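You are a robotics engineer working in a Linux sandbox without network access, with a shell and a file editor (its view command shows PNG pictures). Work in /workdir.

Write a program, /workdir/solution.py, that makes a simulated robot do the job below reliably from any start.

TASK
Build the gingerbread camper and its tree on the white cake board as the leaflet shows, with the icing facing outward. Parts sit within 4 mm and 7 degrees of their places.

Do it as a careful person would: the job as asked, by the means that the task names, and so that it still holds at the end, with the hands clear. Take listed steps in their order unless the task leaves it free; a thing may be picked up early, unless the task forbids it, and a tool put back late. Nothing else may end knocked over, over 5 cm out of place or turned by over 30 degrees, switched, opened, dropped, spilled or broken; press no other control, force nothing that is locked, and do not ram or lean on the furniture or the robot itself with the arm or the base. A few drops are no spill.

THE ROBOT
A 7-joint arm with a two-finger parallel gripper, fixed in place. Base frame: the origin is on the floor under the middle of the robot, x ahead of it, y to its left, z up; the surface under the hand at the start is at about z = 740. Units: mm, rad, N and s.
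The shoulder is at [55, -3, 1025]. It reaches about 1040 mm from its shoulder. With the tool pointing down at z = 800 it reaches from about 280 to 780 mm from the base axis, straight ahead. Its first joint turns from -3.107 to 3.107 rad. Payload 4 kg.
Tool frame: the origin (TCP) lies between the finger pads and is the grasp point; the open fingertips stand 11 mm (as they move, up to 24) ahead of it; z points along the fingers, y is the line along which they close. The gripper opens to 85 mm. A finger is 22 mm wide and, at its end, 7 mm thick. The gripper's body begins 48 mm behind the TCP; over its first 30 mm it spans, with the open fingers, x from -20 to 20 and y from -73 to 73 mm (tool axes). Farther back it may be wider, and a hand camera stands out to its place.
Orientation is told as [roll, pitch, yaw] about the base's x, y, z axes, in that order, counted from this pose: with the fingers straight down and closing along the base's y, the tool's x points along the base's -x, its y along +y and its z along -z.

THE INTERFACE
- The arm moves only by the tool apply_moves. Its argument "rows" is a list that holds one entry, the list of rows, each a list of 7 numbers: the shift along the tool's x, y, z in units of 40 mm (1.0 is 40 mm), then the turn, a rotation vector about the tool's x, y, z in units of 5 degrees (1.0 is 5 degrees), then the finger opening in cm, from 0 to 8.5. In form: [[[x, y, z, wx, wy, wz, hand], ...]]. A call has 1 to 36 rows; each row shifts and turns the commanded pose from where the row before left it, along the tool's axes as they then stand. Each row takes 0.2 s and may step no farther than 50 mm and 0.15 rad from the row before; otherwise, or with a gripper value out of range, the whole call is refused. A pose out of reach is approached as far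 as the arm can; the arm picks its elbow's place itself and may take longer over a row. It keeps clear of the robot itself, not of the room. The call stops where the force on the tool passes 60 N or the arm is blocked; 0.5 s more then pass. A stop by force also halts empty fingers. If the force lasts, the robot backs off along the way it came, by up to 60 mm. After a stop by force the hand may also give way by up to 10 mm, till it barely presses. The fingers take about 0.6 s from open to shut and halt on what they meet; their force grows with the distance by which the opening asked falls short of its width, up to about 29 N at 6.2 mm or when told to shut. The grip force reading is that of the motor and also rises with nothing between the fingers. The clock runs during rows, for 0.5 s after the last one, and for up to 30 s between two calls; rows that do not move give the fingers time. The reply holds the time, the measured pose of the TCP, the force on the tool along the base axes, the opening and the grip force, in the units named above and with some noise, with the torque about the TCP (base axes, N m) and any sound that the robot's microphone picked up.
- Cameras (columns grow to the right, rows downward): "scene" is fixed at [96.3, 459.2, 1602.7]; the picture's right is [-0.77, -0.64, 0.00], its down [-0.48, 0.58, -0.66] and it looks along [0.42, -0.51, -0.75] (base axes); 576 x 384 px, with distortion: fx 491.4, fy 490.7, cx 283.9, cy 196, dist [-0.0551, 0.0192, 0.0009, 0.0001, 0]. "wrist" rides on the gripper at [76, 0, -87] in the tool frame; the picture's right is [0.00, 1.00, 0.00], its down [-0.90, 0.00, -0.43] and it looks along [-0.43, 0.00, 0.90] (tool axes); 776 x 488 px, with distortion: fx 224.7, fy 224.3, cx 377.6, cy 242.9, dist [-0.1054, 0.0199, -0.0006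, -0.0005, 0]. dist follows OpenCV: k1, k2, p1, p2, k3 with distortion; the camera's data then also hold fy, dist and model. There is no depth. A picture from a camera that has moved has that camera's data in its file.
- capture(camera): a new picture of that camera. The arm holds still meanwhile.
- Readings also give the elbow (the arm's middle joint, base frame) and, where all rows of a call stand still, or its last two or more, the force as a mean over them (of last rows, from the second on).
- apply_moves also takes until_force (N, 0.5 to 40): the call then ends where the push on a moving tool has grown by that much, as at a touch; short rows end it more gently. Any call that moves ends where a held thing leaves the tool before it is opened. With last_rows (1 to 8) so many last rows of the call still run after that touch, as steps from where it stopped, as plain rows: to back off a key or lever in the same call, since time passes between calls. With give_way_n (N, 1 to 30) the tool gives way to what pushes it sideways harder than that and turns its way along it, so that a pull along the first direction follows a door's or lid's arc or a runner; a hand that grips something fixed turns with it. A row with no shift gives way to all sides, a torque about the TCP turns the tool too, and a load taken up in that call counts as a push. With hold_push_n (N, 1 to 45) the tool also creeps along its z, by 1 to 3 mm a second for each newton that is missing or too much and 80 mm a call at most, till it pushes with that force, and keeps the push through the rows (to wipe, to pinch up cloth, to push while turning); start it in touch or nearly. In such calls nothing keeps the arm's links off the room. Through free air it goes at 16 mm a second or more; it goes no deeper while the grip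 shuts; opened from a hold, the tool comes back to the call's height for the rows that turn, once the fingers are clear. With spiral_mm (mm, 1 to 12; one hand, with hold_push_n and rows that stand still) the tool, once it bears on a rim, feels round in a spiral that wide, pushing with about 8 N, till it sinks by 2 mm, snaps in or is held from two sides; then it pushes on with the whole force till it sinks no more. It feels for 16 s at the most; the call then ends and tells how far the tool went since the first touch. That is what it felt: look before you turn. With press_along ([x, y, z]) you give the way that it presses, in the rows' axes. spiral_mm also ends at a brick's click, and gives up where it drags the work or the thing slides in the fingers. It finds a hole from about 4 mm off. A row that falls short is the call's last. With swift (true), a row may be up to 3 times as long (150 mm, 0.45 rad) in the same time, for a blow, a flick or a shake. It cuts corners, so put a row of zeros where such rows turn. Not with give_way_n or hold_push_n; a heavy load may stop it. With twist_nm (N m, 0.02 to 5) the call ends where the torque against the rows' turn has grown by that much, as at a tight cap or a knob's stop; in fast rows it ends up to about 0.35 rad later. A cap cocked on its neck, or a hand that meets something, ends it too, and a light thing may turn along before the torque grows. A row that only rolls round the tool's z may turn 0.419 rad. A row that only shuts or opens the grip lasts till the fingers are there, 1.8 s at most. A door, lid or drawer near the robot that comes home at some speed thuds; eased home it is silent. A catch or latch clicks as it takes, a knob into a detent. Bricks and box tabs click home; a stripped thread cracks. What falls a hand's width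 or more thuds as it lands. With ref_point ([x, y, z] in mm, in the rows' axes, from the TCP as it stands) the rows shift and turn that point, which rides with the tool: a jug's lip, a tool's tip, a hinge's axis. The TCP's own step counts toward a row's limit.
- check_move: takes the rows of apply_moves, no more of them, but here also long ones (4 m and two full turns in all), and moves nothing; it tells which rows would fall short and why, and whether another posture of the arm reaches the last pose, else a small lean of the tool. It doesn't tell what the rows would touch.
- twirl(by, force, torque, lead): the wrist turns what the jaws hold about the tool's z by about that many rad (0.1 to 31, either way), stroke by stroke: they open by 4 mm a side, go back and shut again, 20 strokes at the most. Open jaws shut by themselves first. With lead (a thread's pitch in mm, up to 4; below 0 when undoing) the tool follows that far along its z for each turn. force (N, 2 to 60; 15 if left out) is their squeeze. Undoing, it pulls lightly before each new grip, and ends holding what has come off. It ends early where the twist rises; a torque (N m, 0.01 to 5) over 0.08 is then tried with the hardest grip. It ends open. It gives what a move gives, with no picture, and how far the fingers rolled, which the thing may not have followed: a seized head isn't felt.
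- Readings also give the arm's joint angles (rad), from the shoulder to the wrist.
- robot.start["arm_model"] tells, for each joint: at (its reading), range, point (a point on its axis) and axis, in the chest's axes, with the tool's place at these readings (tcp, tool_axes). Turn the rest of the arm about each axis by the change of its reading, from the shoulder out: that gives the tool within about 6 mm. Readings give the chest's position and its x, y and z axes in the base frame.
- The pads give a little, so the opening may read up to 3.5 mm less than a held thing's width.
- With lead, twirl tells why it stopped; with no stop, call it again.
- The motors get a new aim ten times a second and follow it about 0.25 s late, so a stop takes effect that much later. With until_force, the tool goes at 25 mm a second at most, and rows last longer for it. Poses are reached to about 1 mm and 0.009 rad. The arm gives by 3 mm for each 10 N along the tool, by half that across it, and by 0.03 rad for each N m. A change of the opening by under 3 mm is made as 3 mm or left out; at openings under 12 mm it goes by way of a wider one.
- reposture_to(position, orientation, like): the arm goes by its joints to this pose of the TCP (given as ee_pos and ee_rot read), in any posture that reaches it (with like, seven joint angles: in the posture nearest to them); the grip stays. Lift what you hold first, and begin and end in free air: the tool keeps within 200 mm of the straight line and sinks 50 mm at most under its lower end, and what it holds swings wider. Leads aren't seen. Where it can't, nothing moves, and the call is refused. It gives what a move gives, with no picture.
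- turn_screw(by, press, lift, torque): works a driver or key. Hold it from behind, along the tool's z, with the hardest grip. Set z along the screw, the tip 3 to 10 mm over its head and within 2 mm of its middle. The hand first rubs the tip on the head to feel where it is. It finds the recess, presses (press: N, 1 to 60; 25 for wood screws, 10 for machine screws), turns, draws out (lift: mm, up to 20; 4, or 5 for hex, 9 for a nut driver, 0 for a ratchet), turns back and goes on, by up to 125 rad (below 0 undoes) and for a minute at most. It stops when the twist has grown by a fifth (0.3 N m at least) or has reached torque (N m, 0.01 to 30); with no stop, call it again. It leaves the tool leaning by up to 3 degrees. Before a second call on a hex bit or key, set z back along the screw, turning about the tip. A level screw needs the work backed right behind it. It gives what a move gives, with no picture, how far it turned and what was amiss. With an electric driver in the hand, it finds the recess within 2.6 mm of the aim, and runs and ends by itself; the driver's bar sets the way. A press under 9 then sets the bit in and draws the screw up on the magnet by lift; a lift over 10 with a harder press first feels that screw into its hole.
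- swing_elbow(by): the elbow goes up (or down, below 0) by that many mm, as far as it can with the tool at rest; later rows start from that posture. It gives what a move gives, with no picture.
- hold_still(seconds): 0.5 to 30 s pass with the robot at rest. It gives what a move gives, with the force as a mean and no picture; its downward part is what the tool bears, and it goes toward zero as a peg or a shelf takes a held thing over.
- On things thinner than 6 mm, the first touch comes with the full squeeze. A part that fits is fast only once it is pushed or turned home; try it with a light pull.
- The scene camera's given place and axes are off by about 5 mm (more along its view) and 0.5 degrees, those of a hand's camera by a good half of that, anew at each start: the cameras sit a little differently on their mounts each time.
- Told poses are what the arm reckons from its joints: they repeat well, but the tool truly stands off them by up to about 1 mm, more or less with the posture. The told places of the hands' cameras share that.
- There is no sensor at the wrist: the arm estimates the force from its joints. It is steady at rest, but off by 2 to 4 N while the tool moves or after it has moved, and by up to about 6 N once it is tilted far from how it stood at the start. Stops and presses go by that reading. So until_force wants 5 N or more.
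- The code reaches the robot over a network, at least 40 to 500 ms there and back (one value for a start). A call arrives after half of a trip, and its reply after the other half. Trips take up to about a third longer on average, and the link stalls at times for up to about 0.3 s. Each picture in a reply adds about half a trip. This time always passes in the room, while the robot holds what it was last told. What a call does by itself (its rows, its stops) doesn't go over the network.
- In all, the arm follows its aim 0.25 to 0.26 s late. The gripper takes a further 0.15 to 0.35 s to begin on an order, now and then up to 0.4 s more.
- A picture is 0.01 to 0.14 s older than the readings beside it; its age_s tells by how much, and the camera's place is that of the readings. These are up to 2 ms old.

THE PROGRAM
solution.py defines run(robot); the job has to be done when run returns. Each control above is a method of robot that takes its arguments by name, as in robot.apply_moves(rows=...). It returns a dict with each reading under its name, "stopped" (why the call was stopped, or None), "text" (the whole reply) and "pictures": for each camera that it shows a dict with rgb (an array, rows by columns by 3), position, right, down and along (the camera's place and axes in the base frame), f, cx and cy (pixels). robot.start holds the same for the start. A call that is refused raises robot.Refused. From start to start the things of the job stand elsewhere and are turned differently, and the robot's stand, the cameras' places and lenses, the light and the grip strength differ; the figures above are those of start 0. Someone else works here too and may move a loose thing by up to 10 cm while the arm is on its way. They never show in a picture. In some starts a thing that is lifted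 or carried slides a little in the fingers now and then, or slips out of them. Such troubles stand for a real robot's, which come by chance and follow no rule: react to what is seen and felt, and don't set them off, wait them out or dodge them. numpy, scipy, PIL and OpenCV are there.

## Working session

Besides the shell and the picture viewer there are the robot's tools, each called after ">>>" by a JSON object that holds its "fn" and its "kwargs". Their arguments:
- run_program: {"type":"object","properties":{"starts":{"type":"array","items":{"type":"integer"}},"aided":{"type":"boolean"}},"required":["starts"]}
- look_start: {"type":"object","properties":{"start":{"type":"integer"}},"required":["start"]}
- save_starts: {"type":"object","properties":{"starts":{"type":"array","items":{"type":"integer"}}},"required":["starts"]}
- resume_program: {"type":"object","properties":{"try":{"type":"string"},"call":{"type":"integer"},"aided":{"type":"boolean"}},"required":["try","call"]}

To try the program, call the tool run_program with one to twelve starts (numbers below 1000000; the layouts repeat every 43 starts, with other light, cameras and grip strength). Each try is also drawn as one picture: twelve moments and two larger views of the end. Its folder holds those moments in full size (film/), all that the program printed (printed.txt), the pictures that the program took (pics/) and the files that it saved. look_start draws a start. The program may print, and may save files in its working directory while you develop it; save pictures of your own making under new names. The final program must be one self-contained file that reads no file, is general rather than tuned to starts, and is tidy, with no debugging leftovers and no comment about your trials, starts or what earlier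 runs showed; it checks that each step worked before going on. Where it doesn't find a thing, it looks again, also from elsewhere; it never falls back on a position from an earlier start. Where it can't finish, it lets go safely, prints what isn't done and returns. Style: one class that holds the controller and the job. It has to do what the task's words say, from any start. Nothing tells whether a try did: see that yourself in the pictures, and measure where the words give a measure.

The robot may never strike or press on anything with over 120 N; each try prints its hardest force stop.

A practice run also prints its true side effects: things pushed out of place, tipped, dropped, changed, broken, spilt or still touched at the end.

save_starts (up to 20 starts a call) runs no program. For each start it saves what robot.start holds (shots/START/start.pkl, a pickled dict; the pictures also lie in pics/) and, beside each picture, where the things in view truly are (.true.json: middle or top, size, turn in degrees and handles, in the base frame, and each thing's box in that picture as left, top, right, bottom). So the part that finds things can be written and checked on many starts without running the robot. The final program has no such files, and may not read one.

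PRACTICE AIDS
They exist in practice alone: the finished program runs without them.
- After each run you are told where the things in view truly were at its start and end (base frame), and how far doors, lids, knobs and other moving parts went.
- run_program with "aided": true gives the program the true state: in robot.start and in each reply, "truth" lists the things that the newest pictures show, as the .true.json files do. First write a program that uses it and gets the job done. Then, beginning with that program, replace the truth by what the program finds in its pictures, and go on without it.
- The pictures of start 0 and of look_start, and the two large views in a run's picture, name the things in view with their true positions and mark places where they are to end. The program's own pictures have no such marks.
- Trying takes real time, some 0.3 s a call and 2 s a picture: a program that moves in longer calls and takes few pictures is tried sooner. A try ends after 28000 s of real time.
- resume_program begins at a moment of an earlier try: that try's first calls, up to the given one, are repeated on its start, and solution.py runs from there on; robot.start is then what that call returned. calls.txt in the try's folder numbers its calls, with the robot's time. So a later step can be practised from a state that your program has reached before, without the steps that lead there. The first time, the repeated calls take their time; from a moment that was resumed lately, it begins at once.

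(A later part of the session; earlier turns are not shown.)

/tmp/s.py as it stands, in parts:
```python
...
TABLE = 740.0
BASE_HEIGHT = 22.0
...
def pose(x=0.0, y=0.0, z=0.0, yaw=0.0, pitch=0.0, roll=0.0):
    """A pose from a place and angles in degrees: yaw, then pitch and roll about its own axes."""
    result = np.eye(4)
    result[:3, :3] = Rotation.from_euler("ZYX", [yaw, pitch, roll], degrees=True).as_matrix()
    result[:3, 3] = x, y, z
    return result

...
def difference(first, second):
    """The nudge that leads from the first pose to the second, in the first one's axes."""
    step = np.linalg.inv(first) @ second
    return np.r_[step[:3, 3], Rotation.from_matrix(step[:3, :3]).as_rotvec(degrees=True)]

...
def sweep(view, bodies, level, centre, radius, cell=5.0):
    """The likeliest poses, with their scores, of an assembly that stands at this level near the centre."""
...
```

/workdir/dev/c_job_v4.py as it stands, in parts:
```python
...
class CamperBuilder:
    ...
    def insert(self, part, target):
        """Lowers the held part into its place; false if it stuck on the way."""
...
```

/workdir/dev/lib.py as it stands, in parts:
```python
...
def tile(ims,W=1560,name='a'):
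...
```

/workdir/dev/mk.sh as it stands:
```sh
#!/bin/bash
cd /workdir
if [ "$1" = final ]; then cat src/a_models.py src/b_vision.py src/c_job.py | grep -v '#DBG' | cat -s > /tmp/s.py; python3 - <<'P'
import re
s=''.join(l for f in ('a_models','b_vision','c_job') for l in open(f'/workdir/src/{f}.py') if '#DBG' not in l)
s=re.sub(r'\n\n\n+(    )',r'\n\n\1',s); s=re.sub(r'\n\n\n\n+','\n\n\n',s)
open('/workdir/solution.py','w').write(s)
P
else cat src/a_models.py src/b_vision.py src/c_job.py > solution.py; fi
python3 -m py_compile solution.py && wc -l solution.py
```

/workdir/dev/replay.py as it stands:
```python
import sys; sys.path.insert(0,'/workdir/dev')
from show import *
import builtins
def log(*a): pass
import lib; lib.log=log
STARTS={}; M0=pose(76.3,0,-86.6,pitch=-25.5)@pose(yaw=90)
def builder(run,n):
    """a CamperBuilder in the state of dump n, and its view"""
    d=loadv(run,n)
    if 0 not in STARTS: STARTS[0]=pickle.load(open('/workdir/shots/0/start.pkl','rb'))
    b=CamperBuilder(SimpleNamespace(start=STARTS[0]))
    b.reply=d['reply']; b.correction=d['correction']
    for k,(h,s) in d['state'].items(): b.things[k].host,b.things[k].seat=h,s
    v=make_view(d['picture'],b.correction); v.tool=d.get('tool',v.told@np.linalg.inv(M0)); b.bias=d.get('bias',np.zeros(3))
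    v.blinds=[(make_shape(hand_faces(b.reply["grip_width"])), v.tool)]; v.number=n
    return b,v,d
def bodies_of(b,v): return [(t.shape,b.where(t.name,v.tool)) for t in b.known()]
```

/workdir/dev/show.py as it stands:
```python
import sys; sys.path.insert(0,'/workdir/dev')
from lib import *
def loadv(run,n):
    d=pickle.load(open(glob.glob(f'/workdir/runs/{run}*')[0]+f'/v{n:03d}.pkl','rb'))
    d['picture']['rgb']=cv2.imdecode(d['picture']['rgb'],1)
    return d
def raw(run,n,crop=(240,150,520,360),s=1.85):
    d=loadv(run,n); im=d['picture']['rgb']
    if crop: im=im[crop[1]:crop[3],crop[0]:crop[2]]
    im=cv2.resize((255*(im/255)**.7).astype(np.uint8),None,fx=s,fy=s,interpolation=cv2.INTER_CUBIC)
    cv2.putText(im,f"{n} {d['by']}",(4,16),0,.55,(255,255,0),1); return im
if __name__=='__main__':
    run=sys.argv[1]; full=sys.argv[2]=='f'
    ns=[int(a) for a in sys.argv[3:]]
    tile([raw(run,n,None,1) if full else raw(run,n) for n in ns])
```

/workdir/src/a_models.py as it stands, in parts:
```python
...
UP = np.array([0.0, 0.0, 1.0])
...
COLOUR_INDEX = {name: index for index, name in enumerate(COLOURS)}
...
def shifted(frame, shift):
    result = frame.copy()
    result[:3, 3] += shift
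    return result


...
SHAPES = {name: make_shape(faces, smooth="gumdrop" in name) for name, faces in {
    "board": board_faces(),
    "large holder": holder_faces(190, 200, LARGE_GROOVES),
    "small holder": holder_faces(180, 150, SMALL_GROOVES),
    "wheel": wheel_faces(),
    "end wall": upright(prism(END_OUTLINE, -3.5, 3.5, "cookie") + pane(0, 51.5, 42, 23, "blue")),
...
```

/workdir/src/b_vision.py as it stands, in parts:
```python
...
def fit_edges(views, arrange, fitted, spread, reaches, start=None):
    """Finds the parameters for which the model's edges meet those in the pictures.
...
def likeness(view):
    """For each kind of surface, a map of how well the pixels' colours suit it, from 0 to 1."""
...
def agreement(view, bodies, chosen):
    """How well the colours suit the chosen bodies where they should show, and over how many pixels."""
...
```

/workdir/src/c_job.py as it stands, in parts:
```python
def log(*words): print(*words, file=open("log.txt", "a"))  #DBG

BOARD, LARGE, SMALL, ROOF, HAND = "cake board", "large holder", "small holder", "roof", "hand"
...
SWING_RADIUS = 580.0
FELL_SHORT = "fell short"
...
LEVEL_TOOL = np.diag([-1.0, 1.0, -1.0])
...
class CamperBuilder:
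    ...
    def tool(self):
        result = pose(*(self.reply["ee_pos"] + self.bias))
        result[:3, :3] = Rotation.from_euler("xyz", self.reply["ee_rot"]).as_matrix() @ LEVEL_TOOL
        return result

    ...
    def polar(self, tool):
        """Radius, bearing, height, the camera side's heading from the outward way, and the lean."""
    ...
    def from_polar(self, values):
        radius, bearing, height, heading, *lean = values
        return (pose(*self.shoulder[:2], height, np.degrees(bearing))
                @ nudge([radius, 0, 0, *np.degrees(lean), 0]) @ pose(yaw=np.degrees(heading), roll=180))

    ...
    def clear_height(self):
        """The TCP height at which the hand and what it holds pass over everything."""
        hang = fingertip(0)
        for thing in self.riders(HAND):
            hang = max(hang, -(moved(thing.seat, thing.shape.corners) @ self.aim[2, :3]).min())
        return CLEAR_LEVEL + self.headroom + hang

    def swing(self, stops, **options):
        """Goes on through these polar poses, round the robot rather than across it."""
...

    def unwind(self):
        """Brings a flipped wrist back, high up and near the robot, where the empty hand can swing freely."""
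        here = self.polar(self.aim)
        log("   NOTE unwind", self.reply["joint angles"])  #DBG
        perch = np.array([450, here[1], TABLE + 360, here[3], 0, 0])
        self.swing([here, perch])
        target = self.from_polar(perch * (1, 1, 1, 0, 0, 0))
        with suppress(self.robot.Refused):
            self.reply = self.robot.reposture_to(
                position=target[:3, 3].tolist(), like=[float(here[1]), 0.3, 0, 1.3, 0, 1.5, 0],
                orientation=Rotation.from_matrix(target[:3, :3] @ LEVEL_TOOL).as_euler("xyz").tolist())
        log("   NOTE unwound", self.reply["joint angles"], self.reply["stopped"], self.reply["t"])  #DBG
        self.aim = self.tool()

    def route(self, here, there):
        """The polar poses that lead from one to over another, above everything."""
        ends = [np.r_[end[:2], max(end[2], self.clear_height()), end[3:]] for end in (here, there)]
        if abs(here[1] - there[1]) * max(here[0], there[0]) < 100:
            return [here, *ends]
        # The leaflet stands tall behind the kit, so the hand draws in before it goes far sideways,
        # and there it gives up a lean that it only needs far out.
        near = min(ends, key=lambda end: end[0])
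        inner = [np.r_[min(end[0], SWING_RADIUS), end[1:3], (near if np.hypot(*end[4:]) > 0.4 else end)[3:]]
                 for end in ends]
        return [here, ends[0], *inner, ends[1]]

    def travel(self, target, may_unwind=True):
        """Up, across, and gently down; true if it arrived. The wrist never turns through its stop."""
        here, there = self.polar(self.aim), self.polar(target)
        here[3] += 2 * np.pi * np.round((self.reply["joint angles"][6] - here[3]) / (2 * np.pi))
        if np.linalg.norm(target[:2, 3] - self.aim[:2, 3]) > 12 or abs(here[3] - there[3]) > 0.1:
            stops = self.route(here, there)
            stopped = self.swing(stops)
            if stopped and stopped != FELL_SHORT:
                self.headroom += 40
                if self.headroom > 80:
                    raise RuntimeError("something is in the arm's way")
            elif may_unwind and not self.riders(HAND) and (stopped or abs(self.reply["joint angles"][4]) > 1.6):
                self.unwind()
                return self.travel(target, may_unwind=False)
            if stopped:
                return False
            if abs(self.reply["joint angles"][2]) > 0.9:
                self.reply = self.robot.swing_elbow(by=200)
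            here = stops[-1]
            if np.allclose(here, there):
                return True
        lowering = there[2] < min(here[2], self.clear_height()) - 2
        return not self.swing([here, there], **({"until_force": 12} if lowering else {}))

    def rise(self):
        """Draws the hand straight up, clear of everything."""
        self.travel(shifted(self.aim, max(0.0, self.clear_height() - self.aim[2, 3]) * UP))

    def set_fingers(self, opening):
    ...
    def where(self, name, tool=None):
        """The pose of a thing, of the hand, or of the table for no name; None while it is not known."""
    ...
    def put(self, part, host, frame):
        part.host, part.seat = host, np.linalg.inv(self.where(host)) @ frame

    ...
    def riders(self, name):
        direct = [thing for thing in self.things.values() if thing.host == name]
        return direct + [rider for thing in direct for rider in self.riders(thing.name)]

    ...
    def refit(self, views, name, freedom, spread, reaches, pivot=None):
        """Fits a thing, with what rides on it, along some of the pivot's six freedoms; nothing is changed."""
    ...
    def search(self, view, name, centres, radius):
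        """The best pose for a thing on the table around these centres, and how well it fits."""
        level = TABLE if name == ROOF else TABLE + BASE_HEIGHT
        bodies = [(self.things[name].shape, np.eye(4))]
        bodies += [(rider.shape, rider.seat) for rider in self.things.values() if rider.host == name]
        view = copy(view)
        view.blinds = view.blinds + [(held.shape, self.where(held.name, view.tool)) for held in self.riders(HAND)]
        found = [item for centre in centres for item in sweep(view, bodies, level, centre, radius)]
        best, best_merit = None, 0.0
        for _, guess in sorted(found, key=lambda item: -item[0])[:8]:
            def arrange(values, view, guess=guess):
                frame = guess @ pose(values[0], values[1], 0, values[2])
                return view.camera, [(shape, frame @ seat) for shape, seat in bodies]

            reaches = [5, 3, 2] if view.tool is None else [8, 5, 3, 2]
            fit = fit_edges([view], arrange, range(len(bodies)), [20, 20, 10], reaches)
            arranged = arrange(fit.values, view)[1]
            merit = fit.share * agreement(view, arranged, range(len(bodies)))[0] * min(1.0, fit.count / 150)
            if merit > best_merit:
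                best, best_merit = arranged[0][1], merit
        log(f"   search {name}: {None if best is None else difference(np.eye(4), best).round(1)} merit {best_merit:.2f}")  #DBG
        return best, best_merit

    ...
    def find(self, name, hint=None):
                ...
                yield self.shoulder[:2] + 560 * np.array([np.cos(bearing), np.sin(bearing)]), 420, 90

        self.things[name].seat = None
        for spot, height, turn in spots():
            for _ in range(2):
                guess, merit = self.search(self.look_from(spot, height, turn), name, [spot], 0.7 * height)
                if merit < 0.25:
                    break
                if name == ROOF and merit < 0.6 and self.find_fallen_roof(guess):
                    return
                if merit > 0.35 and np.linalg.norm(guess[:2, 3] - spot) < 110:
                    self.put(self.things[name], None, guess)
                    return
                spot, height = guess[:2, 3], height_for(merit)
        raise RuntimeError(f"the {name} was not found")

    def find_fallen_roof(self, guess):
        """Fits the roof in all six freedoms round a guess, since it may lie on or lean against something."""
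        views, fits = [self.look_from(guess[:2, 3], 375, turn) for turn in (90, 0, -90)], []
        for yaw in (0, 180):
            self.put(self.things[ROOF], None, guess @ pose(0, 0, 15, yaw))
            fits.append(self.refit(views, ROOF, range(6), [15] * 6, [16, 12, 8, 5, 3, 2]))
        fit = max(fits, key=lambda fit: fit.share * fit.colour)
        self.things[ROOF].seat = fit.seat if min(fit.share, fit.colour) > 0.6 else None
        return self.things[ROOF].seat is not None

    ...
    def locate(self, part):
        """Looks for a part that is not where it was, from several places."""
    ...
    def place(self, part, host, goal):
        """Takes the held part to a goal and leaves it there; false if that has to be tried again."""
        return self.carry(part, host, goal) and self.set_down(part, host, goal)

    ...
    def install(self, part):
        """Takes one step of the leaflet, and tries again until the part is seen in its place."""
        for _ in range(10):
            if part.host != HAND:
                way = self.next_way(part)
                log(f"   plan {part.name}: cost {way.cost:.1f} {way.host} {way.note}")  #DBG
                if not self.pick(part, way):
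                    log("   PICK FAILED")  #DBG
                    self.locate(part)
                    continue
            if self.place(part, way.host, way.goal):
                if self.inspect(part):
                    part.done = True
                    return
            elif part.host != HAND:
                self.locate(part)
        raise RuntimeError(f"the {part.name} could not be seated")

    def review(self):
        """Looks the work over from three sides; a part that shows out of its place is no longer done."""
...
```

View /workdir/tmp/a.png

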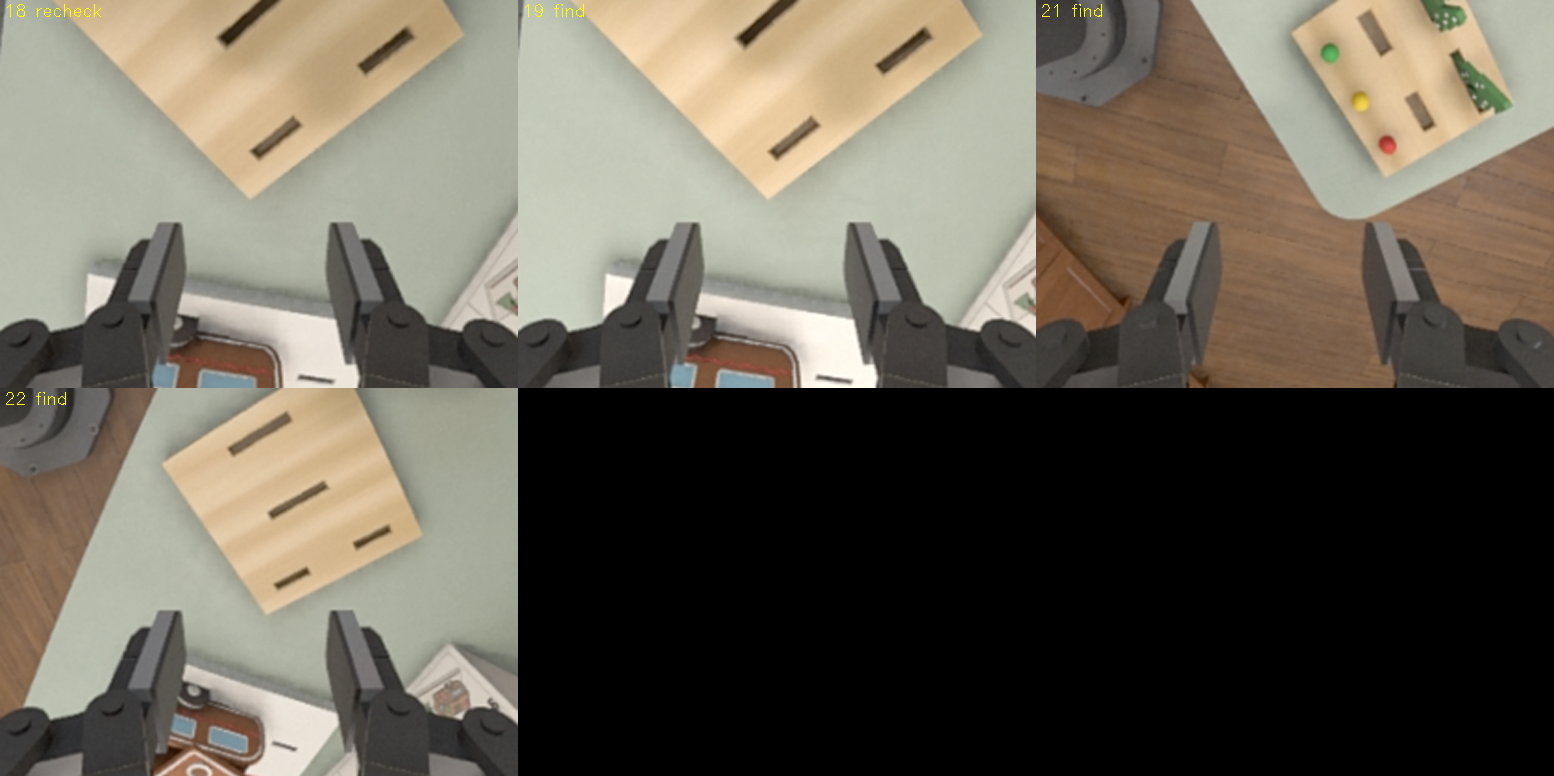

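```bash
cd /workdir && python - <<'E'
p='src/c_job.py'; s=open(p).read()
def rep(a,b):
    global s
    assert s.count(a)==1,(s.count(a),a); s=s.replace(a,b)
rep('''        """The best pose for a thing on the table around these centres, and how well it fits."""
        level = TABLE if name == ROOF else TABLE + BASE_HEIGHT
''','''        """The best pose for a thing on the table around these centres, and how well it fits."""
        levels = [TABLE if name == ROOF else TABLE + BASE_HEIGHT]
        # A roof that slipped out of the fingers may also lie on the walls.
        if name == ROOF and self.things[ROOF].source is not None:
            levels.append(TABLE + BASE_HEIGHT + 90)
''')
rep('''for centre in centres for item in sweep(view, bodies, level, centre, radius)]''','''for centre, level in product(centres, levels)
                 for item in sweep(view, bodies, level, centre, radius)]''')
rep('''                if name == ROOF and merit < 0.6 and self.find_fallen_roof(guess):
                    return
                if merit > 0.35 and''','''                raised = guess[2, 3] > TABLE + 50
                if name == ROOF and (raised or merit < 0.6) and self.find_fallen_roof(guess):
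                    return
                if merit > 0.35 and not raised and''')
rep('''            self.put(self.things[ROOF], None, guess @ pose(0, 0, 15, yaw))''','''            self.put(self.things[ROOF], None, guess @ pose(0, 0, 15 * (guess[2, 3] < TABLE + 50), yaw))''')
a=s.index('    def unwind(self):'); b=s.index('    def rise(self):')
s=s[:a]+'''    def route(self, here, there):
        """The polar poses that lead from one to over another, above everything."""
        ends = [np.r_[end[:2], max(end[2], self.clear_height()), end[3:]] for end in (here, there)]
        if abs(here[1] - there[1]) * max(here[0], there[0]) < 100:
            return [here, *ends]
        # The leaflet stands tall behind the kit, so the hand draws in before it goes far sideways,
        # and there it gives up a lean that it only needs far out.
        near = min(ends, key=lambda end: end[0])
        inner = [np.r_[min(end[0], SWING_RADIUS), end[1:3], (near if np.hypot(*end[4:]) > 0.4 else end)[3:]]
                 for end in ends]
        return [here, ends[0], *inner, ends[1]]

    def flipped(self):
        """Whether the wrist has turned over, which puts the stop of its last joint in the way."""
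        return abs(self.reply["joint angles"][4]) > 1.6

    def unwind(self):
        """Brings a flipped wrist back, high up and near the robot, where the empty hand can swing freely."""
        here = self.polar(self.aim)
        log("   NOTE unwind", self.reply["joint angles"])  #DBG
        self.swing(self.route(here, np.array([450, here[1], TABLE + 360, here[3], 0, 0])))
        target = self.from_polar([450, here[1], TABLE + 360, 0, 0, 0])
        with suppress(self.robot.Refused):
            self.reply = self.robot.reposture_to(
                position=target[:3, 3].tolist(), like=[float(here[1]), 0.3, 0, 1.3, 0, 1.5, 0],
                orientation=Rotation.from_matrix(target[:3, :3] @ LEVEL_TOOL).as_euler("xyz").tolist())
        log("   NOTE unwound", self.reply["joint angles"], self.reply["stopped"], self.reply["t"])  #DBG
        self.aim = self.tool()

    def travel(self, target, may_unwind=True):
        """Up, across, and gently down; true if it arrived. The wrist never turns through its stop."""
        here, there, stopped = self.polar(self.aim), self.polar(target), None
        here[3] += 2 * np.pi * np.round((self.reply["joint angles"][6] - here[3]) / (2 * np.pi))
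        across = np.linalg.norm(target[:2, 3] - self.aim[:2, 3]) > 12 or abs(here[3] - there[3]) > 0.1
        if across:
            stops = self.route(here, there)
            stopped, here = self.swing(stops), stops[-1]
        if stopped and stopped != FELL_SHORT:
            self.headroom += 40
            if self.headroom > 80:
                raise RuntimeError("something is in the arm's way")
        elif (stopped or self.flipped()) and may_unwind and not self.riders(HAND):
            self.unwind()
            return self.travel(target, may_unwind=False)
        if stopped:
            return False
        if across and abs(self.reply["joint angles"][2]) > 0.9:
            self.reply = self.robot.swing_elbow(by=200)
        if across and np.allclose(here, there):
            return True
        lowering = there[2] < min(here[2], self.clear_height()) - 2
        return not self.swing([here, there], **({"until_force": 12} if lowering else {}))

'''+s[b:]
rep('''            elif part.host != HAND:
                self.locate(part)
''','''            elif part.host != HAND:
                self.locate(part)
            elif self.flipped():
                self.place(part, *part.source)
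''')
open(p,'w').write(s)
E
dev/mk.sh; cat dev/lib.py | head -20; python - <<'E'
import sys; sys.path.insert(0,'dev')
from replay import *
import time
for n in (19,20,21,22):
    b,v,d=builder('062_start156',n); b.things[ROOF].source=(None,None); b.aim=v.tool
    t=time.time(); g,m=b.search(v,ROOF,[v.camera[:2,3]],294); print(n,v.camera[:3,3].round(),difference(np.eye(4),g).round(),round(m,2),time.time()-t)
    if n==20:
        for yaw in (0,180):
            b.put(b.things[ROOF],None,g@pose(yaw=yaw)); f=b.refit([v],ROOF,range(6),[15]*6,[16,12,8,5,3,2]); print(difference(np.eye(4),f.seat).round(),f.share,f.colour)
E
```

```text
1487 solution.py
import sys,glob,os
sys.path.insert(0,'/workdir/dev')
import json,pickle
from PIL import Image
for f in sorted(glob.glob('/workdir/src/[a-z]_*.py')): exec(compile(open(f).read(),f,'exec'))
from geo import load
from truth import truth
def overlay(view,bodies,fitted=None,s=2,crop=None):
    d=render(view,bodies); im=cv2.resize((255*(view.image.clip(0,255)/255)**.7).astype(np.uint8),None,fx=s,fy=s,interpolation=cv2.INTER_CUBIC)
    h=cv2.resize((d.colour[d.label]==COLOUR_INDEX['hand']).astype(np.uint8),None,fx=s,fy=s,interpolation=cv2.INTER_NEAREST)
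    im[(cv2.dilate(h,np.ones((3,3)))>h)]=(255,0,255)
    for n in (range(len(bodies)) if fitted is None else fitted):
        e=visible_edges(view,d,n,*bodies[n])
        if not len(e.points): continue
        px=project(view,moved(bodies[n][1],e.points))[0]; off,ok=find_edges(view,px,e,3)
        for p,o,k in zip(px,off,ok):
            q=np.round((p+.5)*s-.5).astype(int); im[q[1]:q[1]+2,q[0]:q[0]+2]=(0,255,255) if k and abs(o)<1.2 else (255,0,0)
    if crop: im=im[crop[1]*s:crop[3]*s,crop[0]*s:crop[2]*s]
    return im
def tile(ims,W=1560,name='a'):
19 [ 619. -240. 1042.] [ 459. -539.  740.    0.    0.   30.] 0.08 1.091641902923584
20 [ 467. -383. 1161.] [ 683. -680.  740.   -0.   -0. -159.] 0.11 0.9549057483673096
[ 696. -682.  732.   28.   23. -149.] 0.25749167591564925 0.4784184539540336
[ 694. -685.  730.    1.  -15.   24.] 0.2632696390658174 0.5028275641756043
21 [ 220. -535. 1161.] [ 327. -528.  852.    0.    0.  -20.] 0.06 0.9197874069213867
22 [ 607. -128. 1160.] [ 486. -402.  852.    0.    0.  141.] 0.08 0.95497727394104
```

```bash
cd /workdir && python - <<'E'
import sys; sys.path.insert(0,'dev')
from replay import *
b,v,d=builder('062_start156',20)
im=cv2.resize(v.image.clip(0,255).astype(np.uint8)[60:330,200:600],None,fx=3,fy=3,interpolation=cv2.INTER_CUBIC); Image.fromarray(im).save('tmp/a.png')
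print([t for t in d['truth'] if 'roof' in t['name']])
E
```

```text
[{'name': 'roof cookie', 'centre': [409.0, -541.0, 865.0], 'size': [146.0, 100.0, 23.0], 'yaw': 30.0, 'tilt': 0, 'foot_top_z': [853.0, 876.0]}]
```

View /workdir/tmp/a.png

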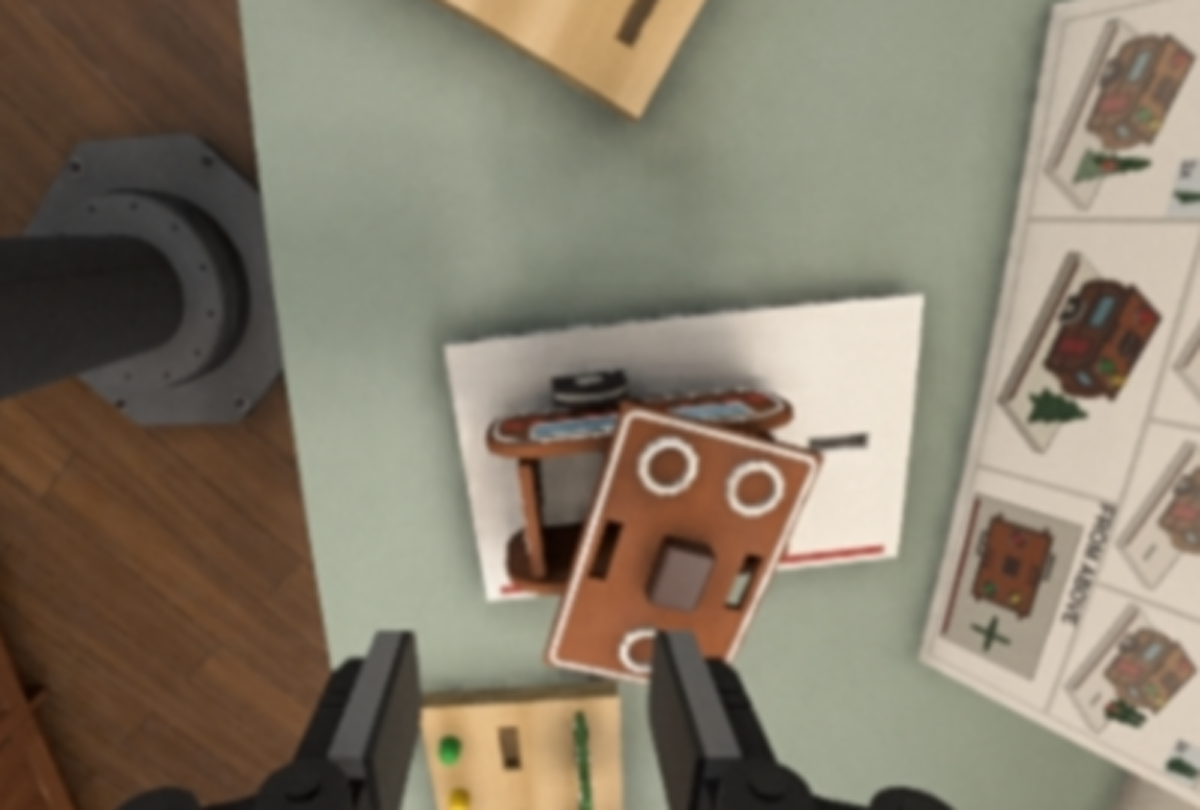

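```bash
cd /workdir && python - <<'E'
import sys; sys.path.insert(0,'dev')
from replay import *
b,v,d=builder('062_start156',20); b.aim=v.tool
bodies=[(SHAPES['roof'],np.eye(4))]
for level in (740,852):
  for sc,g in sweep(v,bodies,level,v.camera[:2,3],294):
    def arrange(values,view): return view.camera,[(SHAPES['roof'],g@pose(values[0],values[1],0,values[2]))]
    fit=fit_edges([v],arrange,[0],[20,20,10],[8,5,3,2]); a=arrange(fit.values,v)[1]
    print(level,round(float(sc),2),difference(np.eye(4),g).round(),difference(np.eye(4),a[0][1]).round(),fit.share,fit.count,agreement(v,a,[0]))
g=pose(409,-541,853,30)
for yaw in (0,180):
    b.put(b.things[ROOF],None,g@pose(yaw=yaw)); f=b.refit([v],ROOF,[0,1,5],[15]*3,[8,5,3,2]); print(difference(np.eye(4),f.seat).round(),f.share,f.colour,f.count)
L=likeness(v); print(COLOUR_INDEX)
Image.fromarray(tile([np.dstack([(255*L[k]).astype(np.uint8)[60:330,200:600]]*3) for k in range(len(L))]) if 0 else np.hstack([(255*L[COLOUR_INDEX[k]]).astype(np.uint8)[60:330,200:600] for k in list(COLOUR_INDEX)[:4]])).save('tmp/a.png')
E
grep -n -A25 '^def likeness' src/b_vision.py; grep -n -A22 '^def landmarks' src/b_vision.py; sed -n 1,45p src/a_models.py
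```

```text
740 1.86 [ 673. -677.  740.    0.    0.   -6.] [ 672. -679.  740.    0.    0.   -4.] 0.23769633507853402 131 (0.5028009524841454, 3821)
740 1.86 [ 683. -672.  740.    0.    0.  -84.] [ 683. -666.  740.    0.    0.  -87.] 0.21570576540755468 122 (0.4919853786116496, 3965)
740 1.86 [ 678. -672.  740.   -0.   -0. -156.] [ 683. -680.  740.   -0.   -0. -159.] 0.2481121898597627 136 (0.5028529346428321, 3854)
740 1.85 [ 693. -652.  740.    0.    0.   66.] [ 690. -648.  740.    0.    0.   68.] 0.224 126 (0.4825146931363636, 4226)
852 1.85 [ 428. -467.  852.    0.    0.  108.] [ 426. -471.  852.    0.    0.  110.] 0.1325187969924812 75 (0.4828913837475917, 7437)
852 1.84 [ 383. -482.  852.   -0.   -0. -156.] [ 380. -481.  852.   -0.   -0. -159.] 0.1918819188191882 108 (0.4326813008562656, 6505)
852 1.83 [ 613. -587.  852.    0.    0.  126.] [ 616. -584.  852.    0.    0.  126.] 0.12345679012345678 93 (0.4503542916811803, 7353)
852 1.82 [ 393. -462.  852.    0.    0.  150.] [ 398. -469.  852.    0.    0.  147.] 0.23278116826503922 139 (0.49008521283370343, 7021)
[ 409. -541.  853.    0.    0.   30.] 0.9143167028199566 0.6913225016676773 443
[ 409. -541.  853.   -0.   -0. -150.] 0.6718009478672986 0.6113760975786822 300
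{'table': 0, 'white': 1, 'wood': 2, 'cookie': 3, 'chocolate': 4, 'groove': 5, 'slot': 6, 'red': 7, 'yellow': 8, 'green': 9, 'fir': 10, 'blue': 11, 'hand': 12}
200:def likeness(view):
201-    """For each kind of surface, a map of how well the pixels' colours suit it, from 0 to 1."""
202-    def traits(rgb):
203-        logs = np.log(rgb + 4)
204-        return np.stack([logs[..., 0] - logs[..., 1], logs[..., 2] - logs[..., 1],
205-                         np.log(rgb.mean(axis=-1) + 4)], axis=-1)
206-
207-    if view.likeness is None:
208-        seen = traits(view.image)
209-        view.likeness = np.array([1 / (1 + ((((seen - centre) / spread) ** 2).sum(axis=-1) / 7) ** 2)
210-                                  for centre, spread in zip(traits(PALETTE), PALETTE_SPREAD)])
211-    return view.likeness
212-
213-
214-def agreement(view, bodies, chosen):
215-    """How well the colours suit the chosen bodies where they should show, and over how many pixels."""
216-    drawn = render(view, bodies)
217-    rows, columns = np.nonzero(np.isin(drawn.body, chosen)[drawn.label])
218-    if not len(rows):
219-        return 0.0, 0
220-    colours = drawn.colour[drawn.label[rows, columns]]
221-    suits = likeness(view)[colours, rows, columns]
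222-    counts = np.bincount(colours)
223-    return float(np.average(suits, weights=counts[colours] ** -0.5)), len(rows)
224-
225-
226:def landmarks(eye, bodies, frame):
227-    """Points of an assembly and of the table round it that show from the eye, and their colours."""
228-    sight = frame[:3, 3] - eye
229-    camera = pose(*eye, np.degrees(np.arctan2(sight[1], sight[0])),
230-                  np.degrees(np.arctan2(np.hypot(*sight[:2]), sight[2])))
231-    focal = np.floor(np.linalg.norm(sight) / 100) * 40 + 20
232-    view = SimpleNamespace(camera=camera, matrix=np.array([[focal, 0, 90], [0, focal, 90], [0, 0, 1]]),
233-                           lens=np.zeros(5), image=np.zeros((181, 181)), blinds=[])
234-    drawn = render(view, [(shape, frame @ seat) for shape, seat in bodies])
235-    rays = pixel_rays(view) @ camera[:3, :3].T
236-    covered = (drawn.label > 0).astype(np.uint8)
237-    rim = cv2.dilate(covered, np.ones((13, 13))) > cv2.dilate(covered, np.ones((5, 5)))
238-    depth = np.where(covered, drawn.depth, (TABLE - eye[2]) / np.minimum(rays[..., 2], -0.05))
239-    used = rim | (covered > 0)
240-    points, colours = (eye + rays * depth[..., None])[used], drawn.colour[drawn.label][used]
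241-    chosen = []
242-    for colour in np.unique(colours):
243-        group = np.flatnonzero(colours == colour)
244-        chosen.extend(np.random.default_rng(0).permutation(group)[:int(min(len(group) ** 0.6, 35))])
245-    return moved(np.linalg.inv(frame), points[chosen]), colours[chosen]
246-
247-
248-def sweep(view, bodies, level, centre, radius, cell=5.0):
"""Builds the gingerbread camper and its tree on the cake board.

Lengths are in mm. A pose is a 4 x 4 matrix. Every thing of the kit has a shape model, which
is fitted to the edges in the wrist camera's pictures; that camera is calibrated on the board.
"""
from contextlib import suppress
from copy import copy
from itertools import product
from types import SimpleNamespace

import cv2
import numpy as np
from scipy.linalg import eigh
from scipy.optimize import least_squares
from scipy.spatial.transform import Rotation

TABLE = 740.0
BASE_HEIGHT = 22.0
GUMDROP_MIDDLE = 9.0
UP = np.array([0.0, 0.0, 1.0])

# For each kind of surface: its colour, and how far log(R/G), log(B/G) and log(brightness) stray.
COLOURS = {
    "table": ((135, 139, 118), (0.06, 0.07, 0.30)),
    "white": ((220, 217, 200), (0.08, 0.08, 0.22)),
    "wood": ((168, 141, 95), (0.06, 0.10, 0.32)),
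    "cookie": ((116, 68, 41), (0.12, 0.14, 0.40)),
    "chocolate": ((58, 45, 36), (0.12, 0.12, 0.38)),
    "groove": ((70, 54, 34), (0.10, 0.14, 0.40)),
    "slot": ((84, 79, 69), (0.09, 0.09, 0.38)),
    "red": ((165, 52, 42), (0.28, 0.16, 0.38)),
    "yellow": ((186, 150, 32), (0.10, 0.40, 0.38)),
    "green": ((54, 122, 50), (0.20, 0.20, 0.38)),
    "fir": ((54, 86, 44), (0.15, 0.15, 0.42)),
    "blue": ((112, 142, 150), (0.13, 0.11, 0.35)),
    "hand": ((34, 33, 30), (0.10, 0.10, 0.40)),
}
COLOUR_INDEX = {name: index for index, name in enumerate(COLOURS)}
PALETTE, PALETTE_SPREAD = np.array(list(COLOURS.values()), np.float32).transpose(1, 0, 2)


def pose(x=0.0, y=0.0, z=0.0, yaw=0.0, pitch=0.0, roll=0.0):
    """A pose from a place and angles in degrees: yaw, then pitch and roll about its own axes."""
    result = np.eye(4)
    result[:3, :3] = Rotation.from_euler("ZYX", [yaw, pitch, roll], degrees=True).as_matrix()
```

```bash
cd /workdir && python - <<'E'
p='src/b_vision.py'; s=open(p).read()
a='''    used = rim | (covered > 0)
'''
assert a in s
s=s.replace(a,'''    used = (rim & (frame[2, 3] < RAISED_LEVEL)) | (covered > 0)
''')
s=s.replace('''"""Points of an assembly and of the table round it that show from the eye, and their colours."""''','''"""Points of an assembly, and of the table round a low one, that show from the eye, and their colours."""''')
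open(p,'w').write(s)
p='src/a_models.py'; s=open(p).read()
s=s.replace('''BASE_HEIGHT = 22.0
''','''BASE_HEIGHT = 22.0
RAISED_LEVEL = TABLE + 50.0
''');open(p,'w').write(s)
p='src/c_job.py'; s=open(p).read()
s=s.replace("guess[2, 3] > TABLE + 50","guess[2, 3] > RAISED_LEVEL").replace("guess[2, 3] < TABLE + 50","guess[2, 3] < RAISED_LEVEL");open(p,'w').write(s)
E
python - <<'E'
import sys; sys.path.insert(0,'dev')
from replay import *
b,v,d=builder('062_start156',20); b.aim=v.tool
bodies=[(SHAPES['roof'],np.eye(4))]
for level in (845,852):
  for sc,g in sweep(v,bodies,level,v.camera[:2,3],294):
    def arrange(values,view): return view.camera,[(SHAPES['roof'],g@pose(values[0],values[1],0,values[2]))]
    fit=fit_edges([v],arrange,[0],[20,20,10],[8,5,3,2]); a=arrange(fit.values,v)[1]
    print(level,round(float(sc),2),difference(np.eye(4),g).round(),difference(np.eye(4),a[0][1]).round(),fit.share,fit.count,agreement(v,a,[0]))
L=likeness(v)
Image.fromarray(np.hstack([(255*L[COLOUR_INDEX[k]]).astype(np.uint8)[60:330,200:600] for k in ('white','cookie','chocolate')])).save('tmp/a.png')
print(v.image[255,405],v.image[252,425])
E
```

```text
845 1.83 [ 298. -367.  845.    0.    0.  -24.] [ 297. -365.  845.    0.    0.  -24.] 0.046532045654082525 31 (0.5516469935610597, 6372)
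845 1.83 [ 413. -457.  845.    0.    0.  120.] [ 415. -457.  845.    0.    0.  121.] 0.25073746312684364 133 (0.48635347848496874, 7241)
845 1.78 [ 483. -517.  845.    0.    0.  -30.] [ 486. -520.  845.    0.    0.  -24.] 0.1911639762107052 118 (0.45392535286937025, 7106)
845 1.78 [ 433. -567.  845.    0.    0.  -84.] [ 430. -561.  845.    0.    0.  -81.] 0.20351239669421486 104 (0.4959308159933191, 5401)
852 1.87 [ 283. -357.  852.    0.    0.  -42.] [ 281. -351.  852.    0.    0.  -47.] 0.06102877070619006 38 (0.5729923719628071, 6514)
852 1.82 [ 423. -472.  852.    0.    0.  114.] [ 423. -472.  852.    0.    0.  110.] 0.16930232558139535 99 (0.47990337637494007, 7353)
852 1.8 [ 313. -362.  852.    0.    0.    0.] [ 316. -358.  852.    0.    0.   -5.] 0.049565217391304345 29 (0.5220864821477833, 7073)
852 1.8 [ 473. -512.  852.    0.    0.   -6.] [ 471. -510.  852.    0.    0.   -7.] 0.13805004314063848 83 (0.4629334967189393, 7365)
[157.84306   94.4329    59.250652] [120.51426  98.50287  88.2361 ]
```

View /workdir/tmp/a.png

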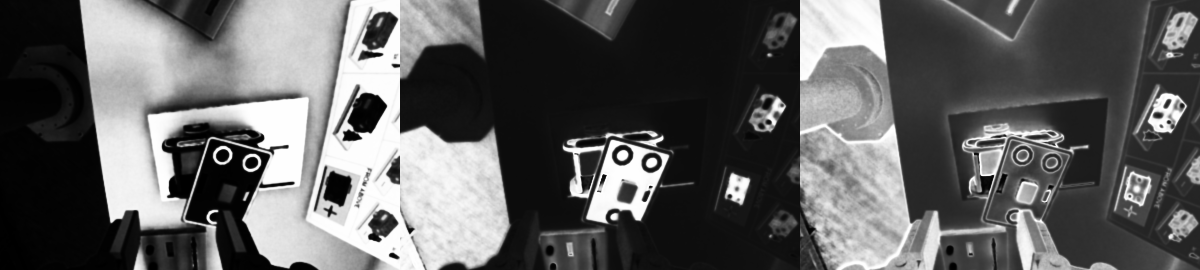

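```bash
cd /workdir && python - <<'E'
import sys; sys.path.insert(0,'dev')
from replay import *
import time
b,v,d=builder('062_start156',20); b.aim=v.tool
bodies=[(SHAPES['roof'],np.eye(4))]
c=(b.where(BOARD)@pose(-37,0,0))[:2,3]; print(c)
for level,rad,cell in ((852,60,5),(852,60,2.5),(845,60,2.5),(852,40,2.5)):
  t=time.time()
  for sc,g in sweep(v,bodies,level,c,rad,cell):
    def arrange(values,view): return view.camera,[(SHAPES['roof'],g@pose(values[0],values[1],0,values[2]))]
    fit=fit_edges([v],arrange,[0],[20,20,10],[8,5,3,2]); a=arrange(fit.values,v)[1]
    print(level,cell,round(float(sc),2),difference(np.eye(4),g).round(),difference(np.eye(4),a[0][1]).round(),round(fit.share,2),fit.count,agreement(v,a,[0]))
  print(time.time()-t)
E
```

```text
[ 415.63801263 -517.26870823]
852 5 1.79 [ 446. -462.  852.    0.    0.  -72.] [ 445. -463.  852.    0.    0.  -71.] 0.16 93 (0.4391965386690171, 7882)
852 5 1.79 [ 421. -462.  852.    0.    0.  126.] [ 420. -459.  852.    0.    0.  131.] 0.14 87 (0.4881360749848343, 7566)
852 5 1.76 [ 471. -487.  852.    0.    0.   36.] [ 471. -490.  852.    0.    0.   42.] 0.1 63 (0.41895440946874085, 7833)
852 5 1.76 [ 416. -462.  852.    0.    0.   30.] [ 418. -462.  852.    0.    0.   34.] 0.14 82 (0.41435773175380963, 7473)
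0.5768508911132812
852 2.5 1.82 [ 446. -462.  852.    0.    0.  -72.] [ 445. -463.  852.    0.    0.  -71.] 0.16 93 (0.4391965386690171, 7882)
852 2.5 1.81 [ 408. -542.  852.    0.    0.   30.] [ 409. -541.  852.    0.    0.   31.] 0.88 447 (0.6956177548934916, 5297)
852 2.5 1.79 [ 421. -465.  852.    0.    0.  126.] [ 427. -468.  852.    0.    0.  129.] 0.16 93 (0.47839736339506606, 7509)
852 2.5 1.79 [ 451. -495.  852.    0.    0.   36.] [ 448. -498.  852.    0.    0.   46.] 0.16 95 (0.426959814359903, 7292)
0.3674769401550293
845 2.5 1.82 [ 413. -470.  845.    0.    0.  132.] [ 410. -470.  845.    0.    0.  133.] 0.18 110 (0.47527731747353824, 6937)
845 2.5 1.79 [ 406. -547.  845.    0.    0.   30.] [ 409. -544.  845.    0.    0.   30.] 0.8 393 (0.6887258239188079, 5124)
845 2.5 1.79 [ 398. -540.  845.    0.    0.  -36.] [ 401. -537.  845.    0.    0.  -38.] 0.2 110 (0.5175260622496732, 5503)
845 2.5 1.78 [ 418. -477.  845.    0.    0.  -18.] [ 420. -480.  845.    0.    0.  -16.] 0.17 95 (0.4365627863911809, 6919)
0.3563573360443115
852 2.5 1.81 [ 408. -542.  852.    0.    0.   30.] [ 409. -541.  852.    0.    0.   31.] 0.88 447 (0.6956177548934916, 5297)
852 2.5 1.79 [ 451. -495.  852.    0.    0.   36.] [ 448. -498.  852.    0.    0.   46.] 0.16 95 (0.426959814359903, 7292)
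852 2.5 1.78 [ 408. -537.  852.    0.    0.  -36.] [ 408. -545.  852.    0.    0.  -30.] 0.22 118 (0.522553638233253, 5584)
852 2.5 1.77 [ 448. -485.  852.    0.    0.  -84.] [ 448. -488.  852.    0.    0.  -85.] 0.2 116 (0.39802162970273275, 7409)
0.4347991943359375
```

```bash
cd /workdir && python - <<'E'
import glob,re,numpy as np
n=0
for f in sorted(glob.glob('runs/0[3-5]*/log.txt')):
    L=open(f).read().split('\n'); step=None; ev=[]; k=0
    if not any(l.startswith('STEP first wheel') for l in L): continue
    n+=1
    for l in L:
        if l.startswith('STEP'): step=' '.join(l.split()[1:-1])
        if 'lifted' in l: k=0
        m=re.search(r'fit roof: \[(.*?)\]',l)
        if m and step=='roof':
            v=np.array(m.group(1).split(),float)
            if len(v)==5:
                k+=1
                if np.linalg.norm(v[:3])>3.5: ev.append(f'slide{k}:{v[2]:.1f}')
        if 'LOST' in l: ev.append(f'LOST {step} {k}')
        if 'left the tool' in l: ev.append(f'left {step}')
    if ev: print(f[5:-8],ev,[l for l in L if 'GAVE' in l])
print(n)
E
```

```text
034_start45 ['left green gumdrop', 'LOST green gumdrop 0'] ['GAVE UP the green gumdrop could not be seated']
034_start49 ['left green gumdrop', 'LOST green gumdrop 0'] []
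041_start58 ['left yellow gumdrop'] ['GAVE UP the yellow gumdrop was not found']
045_start101 ['slide2:5.7'] []
045_start95 ['slide1:11.2', 'left roof', 'LOST roof 1'] ['GAVE UP the roof was not found']
045_start99 ['left roof', 'slide1:5.9', 'LOST roof 1'] []
047_start134 ['slide2:4.8'] []
047_start136 ['slide2:5.7'] []
054_start65 ['slide2:5.3', 'slide2:3.6'] []
054_start70 ['slide2:3.4', 'slide3:3.5'] []
055_start101 ['left roof', 'LOST roof 1'] []
059_start176 ['left roof', 'LOST roof 0', 'slide2:7.0'] []
88
```

```bash
cd /workdir && python - <<'E'
def edit(p,pairs):
    s=open(p).read()
    for a,b in pairs:
        assert s.count(a)==1,(s.count(a),a); s=s.replace(a,b)
    open(p,'w').write(s)
edit('src/b_vision.py',[('''(rim & (frame[2, 3] < RAISED_LEVEL)) | (covered > 0)''','rim | (covered > 0)'),
 ('''"""Points of an assembly, and of the table round a low one, that show from the eye, and their colours."""''','''"""Points of an assembly and of the table round it that show from the eye, and their colours."""''')])
edit('src/a_models.py',[('RAISED_LEVEL = TABLE + 50.0\n','')])
edit('src/c_job.py',[
('''        levels = [TABLE if name == ROOF else TABLE + BASE_HEIGHT]
        # A roof that slipped out of the fingers may also lie on the walls.
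        if name == ROOF and self.things[ROOF].source is not None:
            levels.append(TABLE + BASE_HEIGHT + 90)
''','''        level = TABLE if name == ROOF else TABLE + BASE_HEIGHT
'''),
('''for centre, level in product(centres, levels)
                 for item in sweep(view, bodies, level, centre, radius)]''','''for centre in centres for item in sweep(view, bodies, level, centre, radius)]'''),
('''                raised = guess[2, 3] > RAISED_LEVEL
                if name == ROOF and (raised or merit < 0.6) and self.find_fallen_roof(guess):
                    return
                if merit > 0.35 and not raised and''','''                if name == ROOF and merit < 0.6 and self.find_fallen_roof(shifted(guess, 15 * UP)):
                    return
                if merit > 0.35 and'''),
('''guess @ pose(0, 0, 15 * (guess[2, 3] < RAISED_LEVEL), yaw))''','''guess @ pose(yaw=yaw))'''),
('''        raise RuntimeError(f"the {name} was not found")

    def find_fallen_roof''','''        # A roof that slipped out over its place lies on the walls.
        if name != ROOF or not self.find_fallen_roof(self.where(BOARD) @ self.things[ROOF].goals[0] @ pose(z=5)):
            raise RuntimeError(f"the {name} was not found")

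    def find_fallen_roof'''),
])
E
dev/mk.sh; diff dev/c_job_v6.py src/c_job.py | head -220
```

```text
1484 solution.py
6a7
> FELL_SHORT = "fell short"
68c69
<         self.arm_length = np.linalg.norm(joints[3] - joints[1]) + np.linalg.norm(joints[5] - joints[3])
---
>         self.upper_arm, self.forearm = np.linalg.norm(joints[[3, 5]] - joints[[1, 3]], axis=1)
87a89,92
>     def wrist(self, tool):
>         """The way from the shoulder to the wrist."""
>         return tool[:3, 3] - self.hand_length * tool[:3, 2] - self.shoulder
> 
89,90c94,103
<         """How much longer than the straight arm the way from the shoulder to the wrist is."""
<         return np.linalg.norm(tool[:3, 3] - self.hand_length * tool[:3, 2] - self.shoulder) - self.arm_length
---
>         """How much longer than the straight arm the way to the wrist is."""
>         return np.linalg.norm(self.wrist(tool)) - self.upper_arm - self.forearm
> 
>     def bend(self, tool):
>         """How far the hand points down from the forearm's line, with the elbow up; below zero the wrist may flip."""
>         wrist = self.wrist(tool)
>         span, radius = np.linalg.norm(wrist), np.hypot(*wrist[:2])
>         cosine = (self.forearm ** 2 + span ** 2 - self.upper_arm ** 2) / (2 * self.forearm * span)
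>         slope = np.arctan2(wrist[2], radius) - np.arccos(np.clip(cosine, -1, 1))
>         return tool[:3, 2] @ [*np.sin(slope) * wrist[:2] / radius, -np.cos(slope)]
127a141,142
>             if not stopped and np.linalg.norm(lag.reshape(2, 3), axis=1).max() > 8:
>                 stopped = FELL_SHORT
130c145
<                 log("   stopped:", self.reply["stopped"], lag.round(1), self.reply["wrist_force"], self.reply["finger_force"])  #DBG
---
>                 log("   stopped:", stopped, lag.round(1), self.reply["wrist_force"], self.reply["finger_force"], self.reply["joint angles"])  #DBG
176,178c191,222
<     def travel(self, target):
<         """Up, across above everything, and gently down; true if it arrived. The wrist never turns through its stop."""
<         here, there = self.polar(self.aim), self.polar(target)
---
>     def route(self, here, there):
>         """The polar poses that lead from one to over another, above everything."""
>         ends = [np.r_[end[:2], max(end[2], self.clear_height()), end[3:]] for end in (here, there)]
>         if abs(here[1] - there[1]) * max(here[0], there[0]) < 100:
>             return [here, *ends]
>         # The leaflet stands tall behind the kit, so the hand draws in before it goes far sideways,
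>         # and there it gives up a lean that it only needs far out.
>         near = min(ends, key=lambda end: end[0])
>         inner = [np.r_[min(end[0], SWING_RADIUS), end[1:3], (near if np.hypot(*end[4:]) > 0.4 else end)[3:]]
>                  for end in ends]
>         return [here, ends[0], *inner, ends[1]]
> 
>     def flipped(self):
>         """Whether the wrist has turned over, which puts the stop of its last joint in the way."""
>         return abs(self.reply["joint angles"][4]) > 1.6
> 
>     def unwind(self):
>         """Brings a flipped wrist back, high up and near the robot, where the empty hand can swing freely."""
>         here = self.polar(self.aim)
>         log("   NOTE unwind", self.reply["joint angles"])  #DBG
>         self.swing(self.route(here, np.array([450, here[1], TABLE + 360, here[3], 0, 0])))
>         target = self.from_polar([450, here[1], TABLE + 360, 0, 0, 0])
>         with suppress(self.robot.Refused):
>             self.reply = self.robot.reposture_to(
>                 position=target[:3, 3].tolist(), like=[float(here[1]), 0.3, 0, 1.3, 0, 1.5, 0],
>                 orientation=Rotation.from_matrix(target[:3, :3] @ LEVEL_TOOL).as_euler("xyz").tolist())
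>         log("   NOTE unwound", self.reply["joint angles"], self.reply["stopped"], self.reply["t"])  #DBG
>         self.aim = self.tool()
> 
>     def travel(self, target, may_unwind=True):
>         """Up, across, and gently down; true if it arrived. The wrist never turns through its stop."""
>         here, there, stopped = self.polar(self.aim), self.polar(target), None
180,194c224,240
<         if np.linalg.norm(target[:2, 3] - self.aim[:2, 3]) > 12 or abs(here[3] - there[3]) > 0.1:
<             stops = [here] + [np.r_[stop[:2], max(stop[2], self.clear_height()), stop[3:]] for stop in (here, there)]
<             # The leaflet stands tall behind the kit, so the hand draws in before it goes far sideways.
<             if abs(here[1] - there[1]) * max(here[0], there[0]) > 100:
<                 stops[2:2] = [np.r_[min(stop[0], SWING_RADIUS), stop[1:]] for stop in stops[1:]]
<             if self.swing(stops):
<                 self.headroom += 40
<                 if self.headroom > 80:
<                     raise RuntimeError("something is in the arm's way")
<                 return False
<             if abs(self.reply["joint angles"][2]) > 0.9:
<                 self.reply = self.robot.swing_elbow(by=200)
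<             here = stops[-1]
<             if np.allclose(here, there):
<                 return True
---
>         across = np.linalg.norm(target[:2, 3] - self.aim[:2, 3]) > 12 or abs(here[3] - there[3]) > 0.1
>         if across:
>             stops = self.route(here, there)
>             stopped, here = self.swing(stops), stops[-1]
>         if stopped and stopped != FELL_SHORT:
>             self.headroom += 40
>             if self.headroom > 80:
>                 raise RuntimeError("something is in the arm's way")
>         elif (stopped or self.flipped()) and may_unwind and not self.riders(HAND):
>             self.unwind()
>             return self.travel(target, may_unwind=False)
>         if stopped:
>             return False
>         if across and abs(self.reply["joint angles"][2]) > 0.9:
>             self.reply = self.robot.swing_elbow(by=200)
>         if across and np.allclose(here, there):
>             return True
380a427,430
>         def height_for(merit):
>             """A weak match may be a picture on the leaflet, so the fingers then stay above the leaflet's top."""
>             return 300 if merit > 0.35 else 420
> 
387,388c437,438
<                 yield guess[:2, 3], 300, -90
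<                 yield guess[:2, 3], 380, 90
---
>                 yield guess[:2, 3], height_for(merit), -90
>                 yield guess[:2, 3], 400, 90
398c448
<                 if name == ROOF and merit < 0.6 and self.find_fallen_roof(guess):
---
>                 if name == ROOF and merit < 0.6 and self.find_fallen_roof(shifted(guess, 15 * UP)):
403,404c453,456
<                 spot, height = guess[:2, 3], 300
<         raise RuntimeError(f"the {name} was not found")
---
>                 spot, height = guess[:2, 3], height_for(merit)
>         # A roof that slipped out over its place lies on the walls.
>         if name != ROOF or not self.find_fallen_roof(self.where(BOARD) @ self.things[ROOF].goals[0] @ pose(z=5)):
>             raise RuntimeError(f"the {name} was not found")
408c460
<         views, fits = [self.look_from(guess[:2, 3], 330, turn) for turn in (90, 0, -90)], []
---
>         views, fits = [self.look_from(guess[:2, 3], 375, turn) for turn in (90, 0, -90)], []
410c462
<             self.put(self.things[ROOF], None, guess @ pose(0, 0, 15, yaw))
---
>             self.put(self.things[ROOF], None, guess @ pose(yaw=yaw))
537a590,591
>         if part.sort == "roof":
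>             self.put(part, None, self.where(ROOF))
572c626
<         turn = abs(self.polar(tool)[3])
---
>         turn, bend = abs(self.polar(tool)[3]), self.bend(tool)
574c628,629
<                 + 3 * max(0, 6 - gap) + 30 * (gap < 1) + 0.2 * turn + 40 * max(0, turn - 2.5))
---
>                 + 3 * max(0, 6 - gap) + 30 * (gap < 1) + 0.2 * turn + 40 * max(0, turn - 2.5)
>                 + max(0, 0.3 - bend) + 10 * max(0, -0.15 - bend))
633c688
<         if part.sort == "roof" and part.host is None and way.cost > 5:
---
>         if part.sort == "roof" and part.host is None and way.cost > 5.5:
738a794,795
>         if np.abs(difference(above, self.tool())).max() > 3:
>             return False
810a868,869
>             elif self.flipped():
>                 self.place(part, *part.source)
845c904
<             self.find(name, guess[:2, 3] if merit > 0.2 else None)
---
>             self.find(name, guess[:2, 3] if merit > 0.35 else None)
```

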